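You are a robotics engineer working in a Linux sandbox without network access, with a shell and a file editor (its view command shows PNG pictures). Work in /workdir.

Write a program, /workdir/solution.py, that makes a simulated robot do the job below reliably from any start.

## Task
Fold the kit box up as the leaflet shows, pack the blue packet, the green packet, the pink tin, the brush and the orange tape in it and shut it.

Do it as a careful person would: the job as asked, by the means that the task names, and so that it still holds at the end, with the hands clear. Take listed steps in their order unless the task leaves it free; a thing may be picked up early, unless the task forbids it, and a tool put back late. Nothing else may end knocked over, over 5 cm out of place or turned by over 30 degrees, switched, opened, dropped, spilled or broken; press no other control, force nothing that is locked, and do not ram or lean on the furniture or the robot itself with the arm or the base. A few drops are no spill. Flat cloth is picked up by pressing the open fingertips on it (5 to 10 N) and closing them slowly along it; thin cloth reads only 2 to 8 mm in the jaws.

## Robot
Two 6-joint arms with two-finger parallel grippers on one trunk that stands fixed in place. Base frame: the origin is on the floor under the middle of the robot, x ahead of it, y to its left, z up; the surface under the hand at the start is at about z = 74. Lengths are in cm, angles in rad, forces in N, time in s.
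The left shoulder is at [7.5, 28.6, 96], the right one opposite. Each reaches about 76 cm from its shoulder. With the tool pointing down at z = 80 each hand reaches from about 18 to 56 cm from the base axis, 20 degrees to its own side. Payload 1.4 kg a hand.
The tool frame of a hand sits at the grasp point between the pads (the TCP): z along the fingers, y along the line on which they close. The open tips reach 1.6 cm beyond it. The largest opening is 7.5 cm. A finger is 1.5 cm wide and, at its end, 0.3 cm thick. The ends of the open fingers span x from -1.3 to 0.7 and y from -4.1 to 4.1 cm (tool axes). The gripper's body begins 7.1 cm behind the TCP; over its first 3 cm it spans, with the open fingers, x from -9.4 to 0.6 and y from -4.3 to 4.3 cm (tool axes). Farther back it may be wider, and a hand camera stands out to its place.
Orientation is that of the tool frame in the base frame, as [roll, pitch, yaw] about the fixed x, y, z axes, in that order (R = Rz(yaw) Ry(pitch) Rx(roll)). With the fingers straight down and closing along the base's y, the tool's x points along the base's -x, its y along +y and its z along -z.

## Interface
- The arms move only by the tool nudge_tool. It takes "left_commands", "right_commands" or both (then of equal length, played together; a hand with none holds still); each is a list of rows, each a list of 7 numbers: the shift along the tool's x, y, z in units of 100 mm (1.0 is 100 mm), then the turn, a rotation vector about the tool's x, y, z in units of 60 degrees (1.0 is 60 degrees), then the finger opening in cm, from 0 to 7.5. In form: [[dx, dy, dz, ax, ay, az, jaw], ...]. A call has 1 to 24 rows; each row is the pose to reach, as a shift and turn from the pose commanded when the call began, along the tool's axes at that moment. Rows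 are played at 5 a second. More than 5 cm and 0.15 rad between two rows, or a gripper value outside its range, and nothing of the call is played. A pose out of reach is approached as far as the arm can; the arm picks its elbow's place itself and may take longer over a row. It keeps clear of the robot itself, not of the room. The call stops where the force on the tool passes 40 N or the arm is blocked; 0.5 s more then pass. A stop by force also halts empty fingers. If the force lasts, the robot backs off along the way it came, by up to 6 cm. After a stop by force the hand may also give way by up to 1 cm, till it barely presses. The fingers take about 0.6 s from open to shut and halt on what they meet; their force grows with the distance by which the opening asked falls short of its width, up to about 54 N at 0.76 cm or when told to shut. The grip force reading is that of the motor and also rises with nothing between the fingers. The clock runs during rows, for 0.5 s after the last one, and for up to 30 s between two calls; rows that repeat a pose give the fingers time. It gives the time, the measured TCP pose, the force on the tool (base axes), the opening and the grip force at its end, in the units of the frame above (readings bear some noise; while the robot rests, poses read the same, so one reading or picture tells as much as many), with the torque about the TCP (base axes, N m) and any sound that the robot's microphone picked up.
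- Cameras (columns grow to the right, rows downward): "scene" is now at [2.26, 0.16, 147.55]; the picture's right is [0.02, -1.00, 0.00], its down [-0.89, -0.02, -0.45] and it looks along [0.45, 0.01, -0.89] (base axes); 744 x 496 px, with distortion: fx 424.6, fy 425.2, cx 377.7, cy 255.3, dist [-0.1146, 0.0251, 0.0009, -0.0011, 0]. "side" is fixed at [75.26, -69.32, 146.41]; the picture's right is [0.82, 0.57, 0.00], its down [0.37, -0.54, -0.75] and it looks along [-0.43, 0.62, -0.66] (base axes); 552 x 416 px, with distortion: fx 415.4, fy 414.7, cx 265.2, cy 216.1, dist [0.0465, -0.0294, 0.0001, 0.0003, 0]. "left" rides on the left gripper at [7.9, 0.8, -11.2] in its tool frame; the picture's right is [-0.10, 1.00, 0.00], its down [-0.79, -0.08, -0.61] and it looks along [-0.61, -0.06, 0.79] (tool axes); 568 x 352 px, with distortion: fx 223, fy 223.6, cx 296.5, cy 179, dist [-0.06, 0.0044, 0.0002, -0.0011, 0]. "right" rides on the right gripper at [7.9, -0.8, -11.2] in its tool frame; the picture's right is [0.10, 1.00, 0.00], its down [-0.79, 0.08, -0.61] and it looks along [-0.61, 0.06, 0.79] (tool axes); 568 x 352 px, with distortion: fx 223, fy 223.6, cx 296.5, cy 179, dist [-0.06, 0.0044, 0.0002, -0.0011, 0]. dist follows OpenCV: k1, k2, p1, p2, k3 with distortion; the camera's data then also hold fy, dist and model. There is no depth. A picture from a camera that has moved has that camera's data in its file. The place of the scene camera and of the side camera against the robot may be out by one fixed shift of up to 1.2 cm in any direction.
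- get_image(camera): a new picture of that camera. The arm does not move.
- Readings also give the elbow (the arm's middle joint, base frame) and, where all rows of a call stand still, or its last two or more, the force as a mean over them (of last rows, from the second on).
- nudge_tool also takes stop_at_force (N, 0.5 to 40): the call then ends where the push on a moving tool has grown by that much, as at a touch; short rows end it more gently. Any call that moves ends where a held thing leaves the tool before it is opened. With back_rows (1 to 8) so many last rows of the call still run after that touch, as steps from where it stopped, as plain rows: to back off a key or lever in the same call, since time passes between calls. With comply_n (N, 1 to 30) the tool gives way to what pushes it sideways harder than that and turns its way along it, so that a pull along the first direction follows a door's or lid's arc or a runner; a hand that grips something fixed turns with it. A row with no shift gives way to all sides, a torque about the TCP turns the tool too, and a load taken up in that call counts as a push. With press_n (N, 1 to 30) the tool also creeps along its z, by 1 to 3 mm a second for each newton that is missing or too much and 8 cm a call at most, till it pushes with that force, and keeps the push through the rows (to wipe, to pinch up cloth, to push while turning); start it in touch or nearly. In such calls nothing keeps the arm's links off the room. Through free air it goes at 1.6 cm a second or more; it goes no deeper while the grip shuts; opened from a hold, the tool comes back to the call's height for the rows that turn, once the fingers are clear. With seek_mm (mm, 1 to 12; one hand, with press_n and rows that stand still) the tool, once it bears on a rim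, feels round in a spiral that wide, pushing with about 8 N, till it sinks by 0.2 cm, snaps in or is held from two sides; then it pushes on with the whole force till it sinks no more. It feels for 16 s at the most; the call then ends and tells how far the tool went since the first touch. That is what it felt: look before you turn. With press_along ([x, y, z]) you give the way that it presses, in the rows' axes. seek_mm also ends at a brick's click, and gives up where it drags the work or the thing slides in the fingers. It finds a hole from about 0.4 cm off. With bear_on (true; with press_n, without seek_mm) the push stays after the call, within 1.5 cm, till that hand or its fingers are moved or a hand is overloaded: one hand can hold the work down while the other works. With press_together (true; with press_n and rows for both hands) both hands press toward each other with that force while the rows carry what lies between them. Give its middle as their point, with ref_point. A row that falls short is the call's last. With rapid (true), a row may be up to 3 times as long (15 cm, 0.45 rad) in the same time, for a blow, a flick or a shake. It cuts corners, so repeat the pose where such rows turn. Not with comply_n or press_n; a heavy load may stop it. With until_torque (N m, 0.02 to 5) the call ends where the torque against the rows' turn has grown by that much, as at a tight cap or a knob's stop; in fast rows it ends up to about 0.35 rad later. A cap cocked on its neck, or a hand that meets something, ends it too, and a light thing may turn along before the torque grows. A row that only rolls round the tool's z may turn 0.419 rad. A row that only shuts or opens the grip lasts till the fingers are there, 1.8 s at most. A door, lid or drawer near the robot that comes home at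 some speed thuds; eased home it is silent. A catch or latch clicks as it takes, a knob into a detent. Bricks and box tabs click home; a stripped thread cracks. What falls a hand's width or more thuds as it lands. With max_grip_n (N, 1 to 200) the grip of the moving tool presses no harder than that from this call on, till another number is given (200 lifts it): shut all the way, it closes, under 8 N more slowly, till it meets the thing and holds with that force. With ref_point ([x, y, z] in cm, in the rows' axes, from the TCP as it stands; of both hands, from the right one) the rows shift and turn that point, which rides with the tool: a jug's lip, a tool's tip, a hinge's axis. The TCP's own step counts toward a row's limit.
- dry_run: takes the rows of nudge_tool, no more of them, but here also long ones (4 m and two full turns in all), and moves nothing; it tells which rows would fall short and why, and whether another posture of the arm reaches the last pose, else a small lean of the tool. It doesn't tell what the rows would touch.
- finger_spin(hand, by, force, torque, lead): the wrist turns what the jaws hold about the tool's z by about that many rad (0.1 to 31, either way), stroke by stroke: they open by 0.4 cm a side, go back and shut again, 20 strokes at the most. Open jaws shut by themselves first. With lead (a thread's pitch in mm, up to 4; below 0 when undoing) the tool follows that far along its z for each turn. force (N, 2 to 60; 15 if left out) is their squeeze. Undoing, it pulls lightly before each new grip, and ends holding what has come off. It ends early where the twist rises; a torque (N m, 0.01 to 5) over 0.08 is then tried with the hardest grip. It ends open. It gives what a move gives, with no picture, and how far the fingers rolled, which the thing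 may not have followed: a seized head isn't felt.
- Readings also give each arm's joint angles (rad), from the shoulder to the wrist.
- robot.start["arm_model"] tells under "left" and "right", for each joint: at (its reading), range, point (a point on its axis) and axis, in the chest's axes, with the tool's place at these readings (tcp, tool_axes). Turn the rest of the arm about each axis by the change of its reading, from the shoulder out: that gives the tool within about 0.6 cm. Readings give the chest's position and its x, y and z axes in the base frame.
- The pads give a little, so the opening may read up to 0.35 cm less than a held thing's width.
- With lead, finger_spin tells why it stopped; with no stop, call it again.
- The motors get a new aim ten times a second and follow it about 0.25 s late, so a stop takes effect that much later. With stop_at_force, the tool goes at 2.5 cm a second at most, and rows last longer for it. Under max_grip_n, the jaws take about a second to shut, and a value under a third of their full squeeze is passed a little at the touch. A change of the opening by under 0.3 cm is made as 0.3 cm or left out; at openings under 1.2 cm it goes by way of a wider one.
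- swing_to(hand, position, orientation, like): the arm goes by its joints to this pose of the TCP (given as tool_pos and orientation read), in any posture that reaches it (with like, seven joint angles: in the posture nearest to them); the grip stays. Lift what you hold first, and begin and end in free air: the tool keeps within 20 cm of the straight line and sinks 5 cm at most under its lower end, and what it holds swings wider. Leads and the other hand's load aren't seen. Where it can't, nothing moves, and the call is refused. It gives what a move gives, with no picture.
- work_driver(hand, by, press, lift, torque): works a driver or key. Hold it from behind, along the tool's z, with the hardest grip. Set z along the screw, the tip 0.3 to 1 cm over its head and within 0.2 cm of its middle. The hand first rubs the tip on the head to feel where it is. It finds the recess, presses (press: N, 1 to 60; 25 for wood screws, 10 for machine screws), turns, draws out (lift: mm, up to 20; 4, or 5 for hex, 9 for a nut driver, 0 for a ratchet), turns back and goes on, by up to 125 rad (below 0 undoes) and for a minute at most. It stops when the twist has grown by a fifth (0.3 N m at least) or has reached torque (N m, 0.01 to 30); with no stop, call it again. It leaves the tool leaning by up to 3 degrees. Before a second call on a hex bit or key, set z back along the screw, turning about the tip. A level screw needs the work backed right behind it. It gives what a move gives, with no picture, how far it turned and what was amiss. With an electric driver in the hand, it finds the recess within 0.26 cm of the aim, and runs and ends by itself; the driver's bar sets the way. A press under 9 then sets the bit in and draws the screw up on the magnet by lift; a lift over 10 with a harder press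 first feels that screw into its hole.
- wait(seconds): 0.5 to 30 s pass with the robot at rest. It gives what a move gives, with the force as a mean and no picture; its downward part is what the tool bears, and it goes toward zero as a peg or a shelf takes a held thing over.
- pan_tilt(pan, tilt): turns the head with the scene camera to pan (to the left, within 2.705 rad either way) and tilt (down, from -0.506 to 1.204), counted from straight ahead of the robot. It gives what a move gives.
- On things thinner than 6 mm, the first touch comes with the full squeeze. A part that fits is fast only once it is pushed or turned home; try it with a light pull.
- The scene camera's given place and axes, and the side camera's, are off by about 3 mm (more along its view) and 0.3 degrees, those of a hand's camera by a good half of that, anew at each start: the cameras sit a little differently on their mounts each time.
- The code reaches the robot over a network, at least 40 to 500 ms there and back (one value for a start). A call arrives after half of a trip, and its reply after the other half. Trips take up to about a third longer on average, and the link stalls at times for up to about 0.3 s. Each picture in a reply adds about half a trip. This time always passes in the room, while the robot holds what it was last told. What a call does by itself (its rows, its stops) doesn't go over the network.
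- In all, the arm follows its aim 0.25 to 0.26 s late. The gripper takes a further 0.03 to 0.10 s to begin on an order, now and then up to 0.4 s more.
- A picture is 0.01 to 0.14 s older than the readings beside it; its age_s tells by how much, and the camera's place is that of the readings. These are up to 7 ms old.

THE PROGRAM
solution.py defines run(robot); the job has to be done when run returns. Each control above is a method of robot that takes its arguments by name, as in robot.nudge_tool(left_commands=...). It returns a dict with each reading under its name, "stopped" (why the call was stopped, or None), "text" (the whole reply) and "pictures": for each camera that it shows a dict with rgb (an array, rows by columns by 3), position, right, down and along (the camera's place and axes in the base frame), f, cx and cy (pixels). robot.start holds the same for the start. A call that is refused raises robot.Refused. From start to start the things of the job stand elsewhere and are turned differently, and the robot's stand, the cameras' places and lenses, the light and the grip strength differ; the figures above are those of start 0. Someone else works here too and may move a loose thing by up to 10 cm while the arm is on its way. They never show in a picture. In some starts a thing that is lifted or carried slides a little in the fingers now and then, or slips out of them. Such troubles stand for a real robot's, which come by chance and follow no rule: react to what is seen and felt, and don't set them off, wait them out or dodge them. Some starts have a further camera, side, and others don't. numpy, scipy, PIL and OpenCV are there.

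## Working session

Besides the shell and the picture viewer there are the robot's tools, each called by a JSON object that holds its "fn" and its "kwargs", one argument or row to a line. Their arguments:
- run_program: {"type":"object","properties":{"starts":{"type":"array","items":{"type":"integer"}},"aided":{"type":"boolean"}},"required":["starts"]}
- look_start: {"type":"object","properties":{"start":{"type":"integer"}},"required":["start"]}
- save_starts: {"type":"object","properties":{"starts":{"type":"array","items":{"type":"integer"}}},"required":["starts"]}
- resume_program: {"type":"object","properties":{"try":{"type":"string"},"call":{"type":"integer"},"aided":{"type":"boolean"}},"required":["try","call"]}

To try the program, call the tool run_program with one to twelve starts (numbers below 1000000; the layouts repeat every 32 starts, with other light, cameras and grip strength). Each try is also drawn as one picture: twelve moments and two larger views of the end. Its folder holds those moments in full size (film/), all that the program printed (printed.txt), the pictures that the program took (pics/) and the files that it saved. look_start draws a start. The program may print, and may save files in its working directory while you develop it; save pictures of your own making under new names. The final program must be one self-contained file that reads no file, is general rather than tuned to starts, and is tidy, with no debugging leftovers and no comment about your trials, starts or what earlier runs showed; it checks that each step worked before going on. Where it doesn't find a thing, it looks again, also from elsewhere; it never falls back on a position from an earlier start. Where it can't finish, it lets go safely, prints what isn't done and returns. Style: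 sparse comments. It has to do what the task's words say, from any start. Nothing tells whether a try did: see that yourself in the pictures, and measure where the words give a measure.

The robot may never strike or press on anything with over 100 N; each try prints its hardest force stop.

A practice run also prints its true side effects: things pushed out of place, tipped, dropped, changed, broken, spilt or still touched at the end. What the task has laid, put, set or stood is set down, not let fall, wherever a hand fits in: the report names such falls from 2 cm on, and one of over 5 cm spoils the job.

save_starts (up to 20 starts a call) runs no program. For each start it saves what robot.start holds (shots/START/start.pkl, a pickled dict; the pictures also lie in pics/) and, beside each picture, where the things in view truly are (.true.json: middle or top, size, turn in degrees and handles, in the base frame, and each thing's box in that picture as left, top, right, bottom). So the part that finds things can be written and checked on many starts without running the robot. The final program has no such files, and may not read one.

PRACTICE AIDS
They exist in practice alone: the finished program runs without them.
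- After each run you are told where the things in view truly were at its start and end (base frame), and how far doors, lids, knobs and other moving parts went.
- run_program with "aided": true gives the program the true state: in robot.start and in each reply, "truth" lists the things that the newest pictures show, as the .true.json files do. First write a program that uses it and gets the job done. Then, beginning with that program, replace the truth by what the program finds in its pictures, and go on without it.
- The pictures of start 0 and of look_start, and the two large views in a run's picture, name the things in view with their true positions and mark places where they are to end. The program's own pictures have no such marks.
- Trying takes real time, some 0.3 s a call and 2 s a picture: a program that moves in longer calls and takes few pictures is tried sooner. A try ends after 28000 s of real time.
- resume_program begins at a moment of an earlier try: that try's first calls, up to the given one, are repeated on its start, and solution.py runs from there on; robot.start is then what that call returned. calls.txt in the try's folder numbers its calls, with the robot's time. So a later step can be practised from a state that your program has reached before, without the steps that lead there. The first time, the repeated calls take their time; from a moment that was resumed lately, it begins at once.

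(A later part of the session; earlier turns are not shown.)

```bash
cd /workdir; cat src/a_base.py src/b_reach.py src/c_arm.py
```

```text
import re

import numpy as np
import cv2
from scipy.spatial.transform import Rotation

DEG = np.pi / 180
EX, EY, EZ = np.eye(3)
HANDS = ('left', 'right')
OTHER = dict(left='right', right='left')
TABLE = 74.
TIP = np.array([0.05, 0., 1.6])


class Trouble(Exception):
    """A step that did not work."""


class Cramped(Trouble):
    """A step that the arms cannot do with the box where it is."""


def vec(*a):
    return np.array(a, float)


def norm(v):
    return np.linalg.norm(v, axis=-1)


def unit(v):
    v = np.asarray(v, float)
    return v / norm(v)[..., None]


def dot(a, b):
    return (a * b).sum(-1)


def cross(a, b):
    a, b = np.asarray(a, float), np.asarray(b, float)
    return a[..., [1, 2, 0]] * b[..., [2, 0, 1]] - a[..., [2, 0, 1]] * b[..., [1, 2, 0]]


def along(amount, direction):
    return np.asarray(amount, float)[..., None] * direction


def turned(R, v):
    return (R @ np.asarray(v, float)[..., None])[..., 0]


def skew(a):
    return cross(np.eye(3), np.asarray(a, float)[..., None, :])


def spin(axis, angle):
    K, a = skew(axis), np.asarray(angle, float)[..., None, None]
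    return np.eye(3) + np.sin(a) * K + (1 - np.cos(a)) * (K @ K)


def rotv(v):
    v = np.asarray(v, float)
    if v.ndim == 1:
        return cv2.Rodrigues(v)[0]
    return spin(v / (norm(v)[..., None] + 1e-12), norm(v))


def logr(R):
    w = vec(R[2, 1] - R[1, 2], R[0, 2] - R[2, 0], R[1, 0] - R[0, 1]) / 2
    s, c = np.sqrt(w @ w), (R[0, 0] + R[1, 1] + R[2, 2] - 1) / 2
    if c < -0.9:
        return Rotation.from_matrix(R).as_rotvec()
    return w * (np.arctan2(s, c) / s if s > 1e-9 else 1.)


def frame(z, x):
    z, x = np.broadcast_arrays(unit(z), np.asarray(x, float))
    x = unit(x - along(dot(z, x), z))
    return np.stack([x, cross(z, x), z], -1)


def wrap(a, period=2 * np.pi):
    return (a + period / 2) % period - period / 2


def grid(*values):
    """Every combination of the values, one flat array for each."""
    return [a.ravel() for a in np.meshgrid(*[np.asarray(v, float) for v in values], indexing='ij')]


# ---------------------------------------------------------------- reach and clearance

LOW, HIGH = vec(-2.58, -1.54, .3, -1.54, .03, -2.06), vec(3.02, 2.06, 3.05, 1.54, 3.11, 2.06)
# x, y, z, radius, share of the jaw's opening in y
BALLS = np.array([[-4.4, 0, -12, 3.2, 0], [7.9, 0, -11.2, 2.2, 0], [3, 0, -12, 1, 0], [-4.4, 0, -16.7, 3.6, 0]] +
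                 [[x, y * s, z, r, k * s] for s in (1, -1) for x, y, z, r, k in
                  ((-1.2, 2.6, -8.6, 2.5, 0), (-7.6, 2.6, -8.6, 2.5, 0), (-1.3, .8, -2.8, 1.9, .5),
                   (-1.2, 1.3, -5.8, 2, .5), (-5.2, 1.3, -5.8, 2, .5))])
RADII = np.r_[BALLS[:, 3], 4.2, 4.5, 4, 4.5, 6.5, 7]
HULL = np.array([[7.9, 0, -11.2, 2.8, 0], [-4.4, 0, -16.7, 4, 0]] +
                [[x, y * s, z, r, k * s] for s in (1, -1) for x, y, z, r, k in
                 ((-9.4, 4.3, -7.1, 1, 0), (.6, 4.3, -7.1, 0, 0), (-8, 2.8, -5.8, .5, .5), (.7, 2.8, -5.8, 0, .5))])


def pitched(out, angle):
    return along(np.sin(angle), out) + along(np.cos(angle), EZ)


def on_hand(table, tip, R, jaw):
    local = table[:, :3] - TIP + along(np.asarray(jaw)[..., None] * table[:, 4], EY)
    return tip[..., None, :] + local @ np.swapaxes(R, -1, -2)


def posture(side, tip, R):
    """Nominal joint angles, spare reach (cm) and points on the forearm for arrays of fingertip poses."""
    z, x = R[..., 2], R[..., 0]
    w = tip - 4.41 * x - 18.25 * z
    turn = np.arctan2(w[..., 1] - 30 * side, w[..., 0] - 6)
    out = along(np.cos(turn), EX) + along(np.sin(turn), EY)
    n = cross(EZ, out)
    pitch = np.arctan2(dot(z, out), z[..., 2]) % (2 * np.pi)
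    link = pitched(out, pitch)
    wrist, shoulder = w - 7.39 * link, vec(6, 30 * side, 96) + 2 * out
    a, b = dot(wrist - shoulder, out), wrist[..., 2] - 96
    d = np.hypot(a, b)
    bend = np.arccos(np.clip((d * d - 26.4 ** 2 - 25.22 ** 2) / (2 * 26.4 * 25.22), -1, 1))
    lift = np.arctan2(a, b) - np.arctan2(25.22 * np.sin(bend), 26.4 + 25.22 * np.cos(bend))
    inward = cross(n, link)
    q = np.stack([-side * turn, lift, bend + .242, pitch - lift - bend - .242,
                  np.pi / 2 + side * np.arcsin(np.clip(dot(z, n), -1, 1)),
                  -side * np.arctan2(dot(cross(inward, x), z), dot(inward, x))], -1)
    spare = np.minimum(51.3 - d, 20 * np.minimum(q - LOW, HIGH - q).min(-1))
    elbow = shoulder + 26.4 * pitched(out, lift)
    return q, spare, np.stack([w - 5 * inward] + [wrist + (elbow - wrist) * t for t in (0, .25, .5, .75, 1)], -2)


def tip_pose(side, q):
    """The inverse of posture."""
    turn, lift, bend, pitch, yaw, roll = np.moveaxis(q, -1, 0)
    out = along(np.cos(turn), EX) + along(-side * np.sin(turn), EY)
    n, link = cross(EZ, out), pitched(out, lift + bend + pitch)
    z = along(np.sin(yaw), link) - along(side * np.cos(yaw), n)
    x = turned(spin(z, -side * roll), cross(n, link))
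    w = vec(6, 30 * side, 96) + 2 * out + 26.4 * pitched(out, lift) + 25.22 * pitched(out, lift + bend - .242) + 7.39 * link
    return w + 4.41 * x + 18.25 * z, frame(z, x)


def covering(tip, R, jaw, forearm):
    return np.concatenate([on_hand(BALLS, tip, R, jaw), forearm], -2)


def plate_gap(balls):
    return (np.hypot(np.maximum(balls[..., 0] - 16, 0), np.maximum(balls[..., 2] - 90, 0)) - RADII).min(-1) - 1


def arm_gap(balls, others):
    """Gap between arrays of covered arms and one list of covered arms."""
    others, radii = others.reshape(-1, 3), np.resize(RADII, others.size // 3)
    square = dot(balls, balls)[..., None] + dot(others, others) - 2 * balls @ others.T
    return ((np.sqrt(np.maximum(square, 0)) - radii).min(-1) - RADII).min(-1)


def floor_gap(tip, R, jaw):
    return (on_hand(HULL, tip, R, jaw)[..., 2] - HULL[:, 3]).min(-1) - TABLE


def hand_gap(tip, R, jaw, points):
    """A lower bound of the distance from the hand to the nearest of the points."""
    x, y, z = np.moveaxis((points - tip[..., None, :]) @ R, -1, 0)
    y, back = abs(y), -z
    wide = y - np.asarray(jaw)[..., None] / 2
    finger = np.maximum.reduce([x - .65, (-x - .65 - back) * .71, -x - 8, -wide, (wide - .3 - .34 * back) * .95, z, back - 8.7])
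    body = np.maximum.reduce([x - .6, -x - 9.4, y - 4.3, 8.7 - back, back - 22])
    camera = np.maximum.reduce([x - 10.2, -x, y - 2.8, 10.4 - back, back - 15.5])
    return np.minimum(np.minimum(finger, body), camera).min(-1, initial=99.)


def strained(tip, R, force):
    """Roughly the pose to command so that the fingertips push with that force; and the wrist's twist."""
    lever = R @ vec(4.41, 0, 21.1)
    twist = cross(lever, force) / 900
    return tip + cross(twist, lever) + .2 * force, rotv(twist) @ R, norm(twist)


def leanings(limit, step=10, rolls=24):
    """Tool orientations that point down within so many degrees."""
    a, b, roll = grid(*[np.arange(-limit, limit + 1, step)] * 2, np.arange(rolls) * 2 * np.pi / rolls)
    return (rotv((along(a, EX) + along(b, EY)) * DEG) @ spin(EZ, roll) @ frame(-EZ, -EX))[np.hypot(a, b) <= limit + 3]


def key(tip, R, jaw=0., force=(0, 0, 0), moment=(0, 0, 0)):
    """A waypoint: fingertip pose, opening and the push that the hand is to exert there."""
    return [np.asarray(v, float) for v in (tip, R, jaw, force, moment)]


class Stroke:
    """Alternative runs of waypoints, as arrays over (alternative, waypoint)."""

    def __init__(self, keys, cost=0., end=0., **traits):
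        shapes = ((3,), (3, 3), (), (3,), (3,))
        n = np.broadcast_shapes((1,), *[v.shape[:v.ndim - len(s)] for k in keys for v, s in zip(k, shapes)])
        self.tip, self.R, self.jaw, self.force, self.moment = (
            np.stack([np.broadcast_to(k[i], n + s) for k in keys], 1) for i, s in enumerate(shapes))
        self.cost, self.end, self.index = np.zeros(n) + cost, np.zeros(n) + end, np.arange(n[0])
        self.__dict__.update(traits)

    def only(self, chosen):
        new = Stroke.__new__(Stroke)
        new.__dict__ = {name: v[chosen] for name, v in self.__dict__.items()}
        return new

    def moved(self, R, t):
        new = self.only(slice(None))
        new.tip, new.R, new.force, new.moment = self.tip @ R.T + t, R @ self.R, self.force @ R.T, self.moment @ R.T
        return new

    def keys(self, i=0):
        return [key(*k) for k in zip(self.tip[i], self.R[i], self.jaw[i], self.force[i], self.moment[i])]

    def balls(self, side):
        poses = (self.tip, self.R), strained(self.tip, self.R, self.force)[:2]
        return np.concatenate([covering(tip, R, self.jaw, posture(side, tip, R)[2]) for tip, R in poses], 1)


# ---------------------------------------------------------------- arms

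JOINTS = [0, 1, 3, 4, 5, 6]
STIFF = vec(80, 80, 80, 10, 10, 10)                      # N m / rad
DRAG, LOAD_DRAG = vec(.42, .42, .36, .11, .115, .115), 0.15
FLEX = vec(.04, .04, .03, .42, .35, .35) * DEG           # rad / N m, beyond the encoders
PLAY = vec(.16, .07, .02, .03, .08, .06) * DEG


class Arm:
    """Kinematics of one arm and a model of its soft joints."""

    def __init__(self, name, start):
        m, chest = start['arm_model'][name], np.array(start['chest position'])
        self.name, self.side = name, 1 if name == 'left' else -1
        self.q0 = np.array(m['at'])[JOINTS]
        self.lo, self.hi = np.array(m['range'])[JOINTS].T
        self.points = np.array(m['point'])[JOINTS] + chest
        self.axes = np.array([unit(m['axis'][j]) for j in JOINTS])
        self.gens = [(skew(a), skew(a) @ skew(a)) for a in self.axes]
        self.p0 = np.array(m['tcp']) + chest
        self.R0 = Rotation.from_matrix(np.array(m['tool_axes']).T).as_matrix()
        self.offset = np.zeros(6)
        self.read(start)
        self.cmd = self.q.copy()
        self.aim = self.fk(self.q)[:2]
        self.jaw = self.width
        self.rub = np.zeros(6)
        self.force = np.zeros(6)
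        self.goal = None
        self.way = self.q.copy()
        self.lost = False

    def fk(self, q):
        R, t = np.eye(3), np.zeros(3)
        P, A = np.empty((6, 3)), np.empty((6, 3))
        d = q - self.q0
        s, c = np.sin(d), 1 - np.cos(d)
        for i, (K, KK) in enumerate(self.gens):
            P[i], A[i] = R @ self.points[i] + t, R @ self.axes[i]
            R = R + R @ (s[i] * K + c[i] * KK)
            t = P[i] - R @ self.points[i]
        return R @ self.p0 + t, R @ self.R0, P, A

    def ik(self, p, R, q, steps=40):
        """Joint angles for a TCP pose, and what is left of the error in cm."""
        q = np.array(q, float)
        for _ in range(steps):
            pc, Rc, P, A = self.fk(q)
            e = np.concatenate([p - pc, 20 * logr(R @ Rc.T)])
            if e @ e < 1e-5:
                break
            J = np.vstack([cross(A, pc - P).T, 20 * A.T])
            d = np.linalg.solve(J.T @ J + np.eye(6) * min(4., .05 + e @ e), J.T @ e)
            new = np.clip(q + d * min(1., .5 / max(abs(d).max(), 1e-9)), self.lo, self.hi)
            if abs(new - q).max() < 1e-5:
                break
            q = new
        return q, float(np.sqrt(e @ e))

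    def read(self, reply):
        p = np.array(reply[self.name + '_tool_pos'])
        R = Rotation.from_euler('xyz', reply[self.name + '_orientation']).as_matrix()
        self.q = self.ik(p, R, np.array(reply[self.name + '_joint angles'])[JOINTS])[0]
        self.width, self.squeeze = reply[self.name + '_grip_width'], reply[self.name + '_finger_force']

    def planned(self):
        p, R = self.fk(self.way)[:2]
        return p + R @ TIP, R

    def balls(self):
        poses = self.planned(), (self.aim[0] + self.aim[1] @ TIP, self.aim[1])
        return np.array([covering(tip, R, self.jaw, posture(self.side, tip, R)[2]) for tip, R in poses])

    def lose_track(self, cmd):
        self.cmd, self.aim, self.goal = cmd, self.fk(cmd)[:2], None
        self.force = np.zeros(6)
        self.way, self.lost = self.true_q(), True

    def torques(self, q, force):
        """Joint torques of the arm's weight and of a push by the tool."""
        p, R, P, A = self.fk(q)
        mass = vec(0, 1.2, 1., .45, .35, .6) * 9.8
        at = np.array([P[0], (P[1] + P[2]) / 2, (P[2] + P[3]) / 2, P[4], P[5], p + R @ vec(-4, 0, -8)])
        moment = np.cumsum((mass[:, None] * at)[::-1], 0)[::-1] - np.cumsum(mass[::-1])[::-1, None] * P
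        weight = (cross(moment, -EZ) * A).sum(1) / 100
        return weight, (cross(A, p + R @ TIP - P) @ force[:3] + A @ force[3:]) / 100

    def hidden(self, q, force, rub):
        """True joint angles minus read ones."""
        weight, push = self.torques(q, force)
        return self.offset + FLEX * (weight - push) - PLAY * rub

    def true_q(self):
        return self.q + self.hidden(self.q, self.force, self.rub)

    def pose(self):
        p, R = self.fk(self.true_q())[:2]
        return p + R @ TIP, R

    def lag(self):
        """Joint torques that the motors exert beyond the arm's weight."""
        return (self.cmd - self.q) * STIFF

    def felt(self):
        """The push of the tool, as the joints' deflection shows it."""
        p, R, P, A = self.fk(self.q)
        weight, push = self.torques(self.q, self.force)
        drag = DRAG + LOAD_DRAG * abs(push - weight)
        J = cross(A, p + R @ TIP - P) / 100 / drag[:, None]
        return np.linalg.lstsq(J, self.lag() / drag - self.rub, rcond=None)[0]

    def commands(self, track):
        """Motor aims for a list of (true joint angles, push): deflection and friction are added in."""
        out, last, rub = [], self.q if self.goal is None else self.goal, self.rub
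        for theta, force in track:
            weight, push = self.torques(theta, force)
            q = theta - self.offset - FLEX * (weight - push)
            rub = np.clip(rub + (q - last) / (0.12 * DEG), -1, 1)
            last = q
            drag = DRAG + LOAD_DRAG * abs(push - weight)
            out.append(np.clip(q + PLAY * rub + (push + rub * drag) / STIFF, self.lo + .004, self.hi - .004))
        self.rub, self.goal, self.force, self.way = rub, last, np.array(track[-1][1], float), track[-1][0]
        return out
```

```bash
cd /workdir; cat src/e_rig.py src/d_room.py
```

```text
# ---------------------------------------------------------------- moving

def badness(margins):
    return np.exp(-margins.clip(-20)).sum(1) + 25 * (margins.min(1) < 0)


class Plan:
    """The alternative of a stroke that a hand is to play."""

    def __init__(self, arm, stroke, i, score, margin):
        self.arm, self.hand, self.stroke = arm, arm.name, stroke.only([i])
        self.keys, self.index, self.score, self.margin = stroke.keys(i), stroke.index[i], score, margin

    def balls(self):
        return self.stroke.balls(self.arm.side)[0]


class Rig:
    """Both arms: playing waypoints, choosing among strokes and travelling clear of things."""

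    def __init__(self, robot):
        self.robot = robot
        self.arms = {hand: Arm(hand, robot.start) for hand in HANDS}
        self.room, self.box = Room(), None
        self.random = np.random.default_rng(0)
        self.heard, self.last, self.failures, self.cramped = '', None, [], False

    def note(self, reply):
        for arm in self.arms.values():
            arm.read(reply)
        self.heard += reply['text']
        return reply

    def play(self, arm, aims, jaws, hold=1, **options):
        rows = []
        for aim, last, jaw in zip(aims, [arm.cmd] + aims, jaws):
            (p0, R0), (p1, R1) = arm.fk(last)[:2], arm.fk(aim)[:2]
            n = int(max(norm(p1 - p0) / 4.5, norm(logr(R0.T @ R1)) / .135)) + 1
            rows += [(last + (aim - last) * i / n, float(np.clip(jaw, 0, 7.5))) for i in range(1, n + 1)]
        rows += rows[-1:] * hold
        for i in range(0, len(rows), 24):
            (p0, R0), commands = arm.aim, []
            for arm.cmd, arm.jaw in rows[i:i + 24]:
                p, R = arm.aim = arm.fk(arm.cmd)[:2]
                commands.append([*(R0.T @ (p - p0) / 10), *(logr(R0.T @ R) / (60 * DEG)), arm.jaw])
            reply = self.note(self.robot.nudge_tool(**{arm.name + '_commands': commands}, **options))
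            if reply['stopped']:
                for each in self.arms.values():
                    each.lose_track(each.q)
                raise Trouble(f"the {arm.name} arm {reply['stopped']}")
            short = re.search(r'out of reach[^:]*: row (\d+)', reply['text'])
            if short:
                arm.lose_track(rows[i + int(short[1]) - 1][0])
                raise Trouble(f'the {arm.name} arm fell short')

    def move(self, arm, keys, step=2., **options):
        """Go through waypoints in straight lines."""
        theta, (p0, R0), push0, jaw0 = arm.way, arm.planned(), arm.force, arm.jaw
        track, jaws = [], []
        for p, R, jaw, force, moment in keys:
            push, turn = np.r_[force, moment], logr(R0.T @ R)
            n = int(max(norm(p - p0) / step, norm(turn) / min(.11, step * .06), norm(force - push0[:3]) / 4)) + 1
            for t in np.arange(1, n + 1) / n:
                Rt = R0 @ rotv(turn * t)
                theta = arm.ik(p0 + (p - p0) * t - Rt @ TIP, Rt, theta)[0]
                track.append((theta, push0 + (push - push0) * t))
                jaws.append(jaw0 + (jaw - jaw0) * t if jaw > 0 else 0.)
            p0, R0, push0, jaw0 = p, R, push, jaw
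        self.play(arm, arm.commands(track), jaws, **options)

    def settle(self, arm, waypoint, bias, limit):
        """Go to a waypoint against an unknown load; gives how far beyond it the arm had to aim."""
        for again in range(4):
            self.move(arm, [key(waypoint[0] + bias, *waypoint[1:])], step=1.)
            better = np.clip(bias + waypoint[0] - arm.pose()[0], -limit, limit)
            if norm(better - bias) < .25:
                break
            bias = better
        return bias

    def grip(self, arm, jaw, force=200, hold=2):
        self.play(arm, [arm.cmd], [jaw], hold=hold, max_grip_n=force)
        return arm.width

    def obstacles(self, skip=()):
        points = [self.box.world(self.box.raised(skip))] if self.box else []
        return np.vstack(points + [self.room.loose(skip)])

    def shunned(self, hand, stroke):
        """What it costs each alternative to resemble one that has failed."""
        return sum(4 * np.exp(-norm(stroke.tip[:, 0] - f.keys[0][0]) / 4 - norm(norm(stroke.R[:, 0] - f.keys[0][1])) / .4)
                   for f in self.failures if f.hand == hand)

    def choose(self, stroke, points=None, others=None, hands=HANDS, paired=False):
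        """The best alternative of a stroke, by its margins to the arm's limits and to things."""
        best = None
        for hand in hands:
            arm, s = self.arms[hand], stroke
            tip, R, twist = strained(s.tip, s.R, s.force)
            q, spare = posture(arm.side, s.tip, s.R)[:2]
            jump = abs(np.diff(q, axis=1)).max((1, 2), initial=0)
            M = np.c_[np.minimum(spare, posture(arm.side, tip, R)[1]).min(1) - 1, (.22 - twist.max(1)) * 40, (1.3 - jump) * 6,
                      2 * floor_gap(s.tip, s.R, s.jaw).min(1), self.room.footing(s.tip, s.R, s.jaw, s.force)]
            cost = s.cost + self.shunned(hand, s)
            rank = badness(M) + cost
            order = np.argsort(rank)
            for first in range(0, len(order), 250):
                keep = order[first:first + 250]
                if best and rank[keep[0]] > min(best.score, 30):
                    break
                part = s.only(keep)
                balls = part.balls(arm.side)
                planned = balls[:, :s.tip.shape[1]]
                margins = [M[keep], 2 * plate_gap(balls).min(1) - .4, self.room.gap(planned).min(1),
                           planned[..., len(BALLS):, 2].min((1, 2)) - TABLE - 5]
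                if points is not None:
                    margins.append(2 * hand_gap(part.tip, part.R, part.jaw, points).min(1))
                if paired:
                    margins.append(np.min([arm_gap(balls[:, k], other) for k, other in enumerate(others[:s.tip.shape[1]])], 0) - 2.5)
                elif others is not None:
                    margins.append(arm_gap(balls, others).min(1) - 3)
                margins = np.column_stack(margins)
                score = badness(margins) + cost[keep]
                i = score.argmin()
                if best is None or score[i] < best.score:
                    best = Plan(arm, part, i, score[i], margins[i].min())
                    best.margins = margins[i]
        return best

    def clearances(self, arm, q, jaw, points, carried):
        tip, R = tip_pose(arm.side, q)
        forearm = posture(arm.side, tip, R)[2]
        balls = covering(tip, R, jaw, forearm)
        low = np.minimum(floor_gap(tip, R, jaw), tip[..., 2] - abs(R[..., 2, 1]) * jaw / 2 - TABLE)
        gaps = [plate_gap(balls) + 1, self.room.gap(balls), arm_gap(balls, self.arms[OTHER[arm.name]].balls()) - 2,
                low - 1 - carried, hand_gap(tip - carried * EZ, R, jaw, points), hand_gap(tip, R, jaw, points),
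                np.maximum(norm(forearm[..., :2] - vec(2, 0)) - 12, 10 - forearm[..., 0]).min(-1)]
        return np.stack(gaps, -1)

    def travel(self, arm, goal, carried=0., speed=.13):
        """Go by the joints to a waypoint, round whatever is in the way."""
        tip, R, jaw = goal[:3]
        start, end = arm.way, arm.ik(tip - R @ TIP, R, posture(arm.side, tip, R)[0])[0]
        wide, points = max(jaw, arm.width), self.obstacles()
        ends = self.clearances(arm, np.array([start, end]), wide, points, carried)

        def samples(route):
            legs = [np.linspace(a, b, int(abs(b - a).max() / speed) + 2)[1:] for a, b in zip(route, route[1:])]
            return np.vstack(legs)

        def lifted(q, by):
            return q - by * vec(0, 1, 0, -.5, 0, 0)

        best = None
        for attempt in range(120):
            if attempt < 4:
                by = .12 * attempt
                route = [start, lifted(start, by), lifted(end, by), end] if by else [start, end]
            else:
                noise = self.random.normal(size=(2, 6)) * vec(.2, .2, .2, .3, .3, .3) * min(2., attempt / 30)
                share = self.random.uniform(0, .4, 2)
                vias = np.array([start + (end - start) * share[0], end + (start - end) * share[1]])
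                route = [start, *np.clip(lifted(vias, self.random.uniform(0, .45)) + noise, LOW + .1, HIGH - .1), end]
            q = samples(route)
            need = np.minimum.reduce([np.full((len(q), 1), 2.) + 0 * ends[0]] +
                                     [e - .2 + 3 * abs(q - at).max(1)[:, None] for e, at in zip(ends, (start, end))])
            slack = (self.clearances(arm, q, wide, points, carried) - need).min()
            if best is None or slack > best[0]:
                best = slack, q
            if slack > 0:
                break
        if best[0] < -1.2:
            raise Cramped(f'no free way for the {arm.name} arm')
        self.play(arm, arm.commands([(q, np.zeros(6)) for q in best[1]]), [jaw] * len(best[1]))

    def park(self, arm, others=None):
        """Draw an arm back, clear of where the other one is and is going."""
        turn, reach = grid((-10, 5, 20, 35, 50), (21, 26))
        out = along(np.cos(turn * DEG), EX) + along(arm.side * np.sin(turn * DEG), EY)
        stroke = Stroke([key(vec(6, 30 * arm.side, 97) + along(reach, out), frame(.2 * out - EZ, -out), arm.jaw)],
                        cost=abs(turn - 35) / 50 + reach / 100)
        there = self.arms[OTHER[arm.name]].balls()
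        plan = self.choose(stroke, others=there if others is None else np.vstack([there, others]), hands=[arm.name])
        if norm(arm.planned()[0] - plan.keys[0][0]) > 1:
            self.travel(arm, plan.keys[0])

    def begin(self, plan):
        self.park(self.arms[OTHER[plan.hand]], plan.balls())
        self.last = plan
        self.travel(plan.arm, plan.keys[0])

    def withdraw(self, arm):
        """Let go, back away from the work and take up the thread after a stop."""
        for attempt in range(3):
            try:
                tip, R = arm.pose()
                jaw = 7.5 if arm.width > .5 else 3.
                if tip[2] < TABLE + 20 and attempt < 2:
                    self.move(arm, [key(tip, R, arm.jaw)])
                    self.grip(arm, jaw)
                    back, up, inward = grid((0, 2, 4.5), (0, 3, 6), (0, 3, 6))
                    away = tip - along(back, R[:, 2])
                    end = away + along(up, EZ) + along(inward, unit((vec(6, 30 * arm.side, 0) - tip) * vec(1, 1, 0)))
                    stroke = Stroke([key(away, R, jaw), key(end, R, jaw)], cost=9 - back - .7 * up + .2 * inward)
                    self.move(arm, self.choose(stroke, others=self.arms[OTHER[arm.name]].balls(), hands=[arm.name]).keys)
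                if arm.lost:
                    q, (p, R) = arm.q.copy(), arm.fk(arm.q)[:2]
                    self.note(self.robot.swing_to(hand=arm.name, position=list(p), like=list(np.insert(q, 2, 0)),
                                                  orientation=list(Rotation.from_matrix(R).as_euler('xyz'))))
                    arm.cmd, arm.aim, arm.goal, arm.lost = q, (p, R), None, False
                return
            except (Trouble, self.robot.Refused):
                continue


# ---------------------------------------------------------------- the table and what is on it

# length, width, height of the coloured part, tone
ITEMS = {'blue packet': (8., 4.5, 1.8, (-.3, .45)), 'green packet': (6.5, 4., 1.8, (-.26, -1.)), 'pink tin': (4.6, 4.6, .5, (.6, .3)),
         'brush': (8., 3., 1.8, (.12, -.2)), 'orange tape': (5., 5., 1.8, (.52, -.6))}
CELL, LEVEL = .25, TABLE + .9
CHART = np.stack(np.meshgrid(np.arange(10, 112, CELL), np.arange(-76, 76, CELL), 0., indexing='ij'), -1)[:, :, 0]
SHEET, SLOPE = (42.5, 31.5), 75 * DEG                    # the leaflet on its stand


def disc(radius):
    return cv2.getStructuringElement(cv2.MORPH_ELLIPSE, (2 * int(radius / CELL) + 1,) * 2)


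def opened(chart, radius):
    return cv2.morphologyEx(np.float32(chart), cv2.MORPH_OPEN, disc(radius))


def closed(chart, radius):
    return cv2.morphologyEx(np.float32(chart), cv2.MORPH_CLOSE, disc(radius))


def on_sheet(across, up):
    return along(across, EY) + along(up, vec(np.cos(SLOPE), 0, np.sin(SLOPE)))


def placed(points, poses):
    return points @ np.swapaxes(spin(EZ, poses[..., 2]), -1, -2) + (poses * vec(1, 1, 0) + TABLE * EZ)[..., None, :]


def charted(view, points):
    """The cells of the chart, as pixels, in front of which a view shows the points."""
    shadow = view.C + along((view.C[2] - LEVEL) / np.maximum(view.C[2] - points[..., 2], 1), points - view.C)
    return (shadow - CHART[0, 0])[..., 1::-1] / CELL


def girth(name, grow=0.):
    """Points round an item's foot."""
    length, width = ITEMS[name][:2]
    round_ = along(np.cos(np.arange(24) * np.pi / 12), EX) + along(np.sin(np.arange(24) * np.pi / 12), EY)
    return (round_ if length == width else round_ / abs(round_).max(1)[:, None]) * (vec(length, width, 0) / 2 + grow)


class Room:
    """The table's edges, the leaflet's pose and those of the items, as last seen."""

    def __init__(self):
        self.near, self.far, self.right, self.left = -99., 199., -199., 199.
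        self.leaflet, self.items, self.handled = None, {}, set()
        self.bare = np.zeros(CHART.shape[:2], np.uint8)

    def survey(self, view, random):
        self.bare |= opened(view.likeness(CHART + TABLE * EZ, 1) > .3, 1.) > 0
        count, labels, stats = cv2.connectedComponentsWithStats(self.bare)[:3]
        top = CHART[(stats[:, 4] > 1500)[labels] & (labels > 0)]
        if len(top) < 8000:
            return False
        (self.near, self.right, _), (self.far, self.left, _) = np.percentile(top, (.05, 99.95), axis=0)

        w, (across, up) = SHEET[0] / 2, grid(np.linspace(-1, 1, 15), (.4, 1.2, 3, 7, 12, 18))
        edge, rise = grid((-1, 1), np.arange(1, 14))
        paper = np.vstack([on_sheet(across * (w - .5), up), on_sheet(edge * (w - 1.3), rise)])
        around = np.vstack([on_sheet(across * w, 0) - along(up / 4 + .3, EX), on_sheet(edge * (w + .7), rise)])

        def score(poses):
            seen = view.likeness(placed(paper, poses), 1)
            beside = view.likeness(placed(around, poses), 1)
            return beside.clip(-.3).sum(1) - np.maximum(seen, 3 * seen).sum(1) - 999 * (poses[:, 0] > self.far - 10)

        crowd = random.uniform((self.near + 20, self.right + w, -.4), (self.far - 10, self.left - w, .4), (1500, 3))
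        pose, best = search(score, crowd, vec(1.5, 2, .06), random, 9)
        self.best = best
        if best > 150:
            self.leaflet = pose
        return self.leaflet is not None

    def evidence(self, view, box):
        """For each item a chart of what speaks for it (1) and against it (-1)."""
        pixels = view.pixels(CHART + LEVEL * EZ)
        tone, light, free = pick(view.tone, pixels), pick(view.maps, pixels)[..., 2], pick(np.float32(~view.robot), pixels) > .9

        def behind(shapes):
            mask = np.zeros(light.shape, np.uint8)
            for corners in shapes:
                cv2.fillConvexPoly(mask, cv2.convexHull(np.round(charted(view, corners)).astype(np.int32)), 1)
            return cv2.dilate(mask, disc(.4)) > 0

        R, t = stacked_frames(box.pose, box.angles())
        panels = [panel.corners @ R.T + t for panel, R, t in zip(PANELS.values(), R[0], t[0])]
        free &= ~behind([np.maximum(corners, (0, -999, TABLE + 2.5)) for corners in panels if corners[:, 2].max() > TABLE + 3])
        x, y = CHART[..., 0], CHART[..., 1]
        around = behind([placed(on_sheet(*grid(vec(-.5, .5) * SHEET[0], (0, SHEET[1]))), self.leaflet)])
        around |= (x < self.near - 4) | (x > self.far) | (y < self.right) | (y > self.left)
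        tones = np.vstack([[item[3] for item in ITEMS.values()], TONES * vec(1, 1.2, 1)[:, None]])
        off = dict(zip([*ITEMS, 'grey', 'card', 'table'], norm(tone - tones[:, None, None].astype(np.float32))))
        grey, brush = off.pop('grey'), off.pop('brush')
        signs = {name: np.clip((np.min([v for n, v in off.items() if n != name], 0) - off[name]) / .15, -1, 1) for name in off}
        coloured = np.max([signs[name] for name in ITEMS if name in signs], 0) > 0
        bare = free & (off['table'] < .15)
        dark = np.median(light[bare]) - light if bare.any() else 0 * light
        ground = opened(light, .4)
        sunken = (closed(ground, 1.8) - ground) * ('brush' in self.handled)
        signs = {name: signs[name] * np.clip((grey - .08) / .12, 0, 1) for name in ITEMS if name in signs}
        signs = {name: np.maximum(sign, 2 * closed(sign > .1, 2.2) - 1) for name, sign in signs.items()}
        signs['brush'] = np.where(behind(panels), (sunken - .2) / .1, np.minimum((off['table'] - .19) / .07, (dark - .1) / .1)).clip(-1, 1)
        signs['brush'][(closed(coloured, 1.) > 0) | (x < self.near)] = -1
        return {name: smooth(np.where(around, -1, sign) * free, 1.) for name, sign in signs.items()}

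    def spot(self, view, box, random):
        """The poses of the items that a view shows well enough, on the table or on the card."""
        found = {}; self.misfit = {}; self.maps = self.evidence(view, box)
        for name, signs in self.maps.items():
            height = ITEMS[name][2]
            points = np.array([[girth(name, grow) + z * EZ for z in (1.8 - height, 1.8)] for grow in (-1, -.45, .45, .9)])

            def marks(poses):
                seen = pick(signs, charted(view, placed(points.reshape(-1, 3), poses))).reshape(-1, *points.shape[:-1]).min(2)
                return seen[:, :2].mean((1, 2)), -seen[:, 2:].mean((1, 2))

            peaks, crowd = smooth(signs, 4) - smooth(signs, 12) / 2, []
            for k in range(4):
                i, j = np.unravel_index(peaks.argmax(), peaks.shape)
                crowd.append(CHART[i, j] + random.normal(size=(60, 3)) * vec(.8, .8, 3))
                peaks[max(i - 16, 0):i + 16, max(j - 16, 0):j + 16] = -9
            pose = search(lambda poses: np.average(marks(poses), 0, (3, 2)), np.vstack(crowd), vec(.5, .5, .15), random, 8)[0]
            self.misfit[name] = np.ravel(marks(pose[None])), pose
            inside, outside = marks(pose[None])
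            if inside > .12 and outside > .35 and inside + outside > 1.05:
                found[name] = pose
        return found

    def gap(self, balls):
        """The gap between covered arms and the leaflet or the wall beside the table."""
        gaps = self.left + 1 - balls[..., 1]
        if self.leaflet is not None:
            R, t = placement(self.leaflet)
            x, y, z = np.moveaxis((balls - t) @ R, -1, 0)
            beyond = np.stack([z * np.cos(SLOPE) - x * np.sin(SLOPE), abs(y) - SHEET[0] / 2, z - SHEET[1]], -1)
            gaps = np.minimum(gaps, norm(beyond.clip(0)) + np.minimum(beyond.max(-1), 0))
        return (gaps - RADII).min(-1) - .5

    def footing(self, tip, R, jaw, force):
        """How well the table bears fingertips that press down, or feel their way along it."""
        inside = tip[..., 0] - self.near - 1 - abs(R[..., 0, 1]) * jaw / 2 * (force[..., 2] > -5)
        return np.where((force[..., 2] < -2.5) & (tip[..., 2] < TABLE + 2.5), 2 * inside, 9).min(-1)

    def rim_gap(self, points):
        """How far points are inside the table's edges and in front of the leaflet."""
        R, t = placement(self.leaflet)
        (x, y), (ahead, aside) = points.T[:2], ((points - t) @ R).T[:2]
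        return np.minimum.reduce([x - self.near, self.left - y, y - self.right, np.maximum(-ahead, abs(aside) - SHEET[0] / 2)])

    def top(self, name, pose):
        return placed(np.vstack([girth(name), 0 * EZ]) + 1.8 * EZ, pose)

    def loose(self, skip=()):
        return np.vstack([self.top(name, pose) for name, pose in self.items.items() if name not in skip] + [np.zeros((0, 3))])

    def poise(self, rims, pose, contents):
        """How much nearer to the table's edge the box could safely lie."""
        return min(rims[:, 0].mean() - 6, pose[0] - (9 if contents else 6)) - self.near

    def fit(self, rims, contents):
        """How much room the box has to spare, on the table and among the things."""
        low, loose = rims[rims[:, 2] < TABLE + 2.5][::2, :2], self.loose(contents)[:, :2]
        return min(self.rim_gap(np.maximum(rims, (self.near + 9, -999, 0))).min() - 1.5, norm(low[:, None] - loose).min(initial=9) - .8)
```

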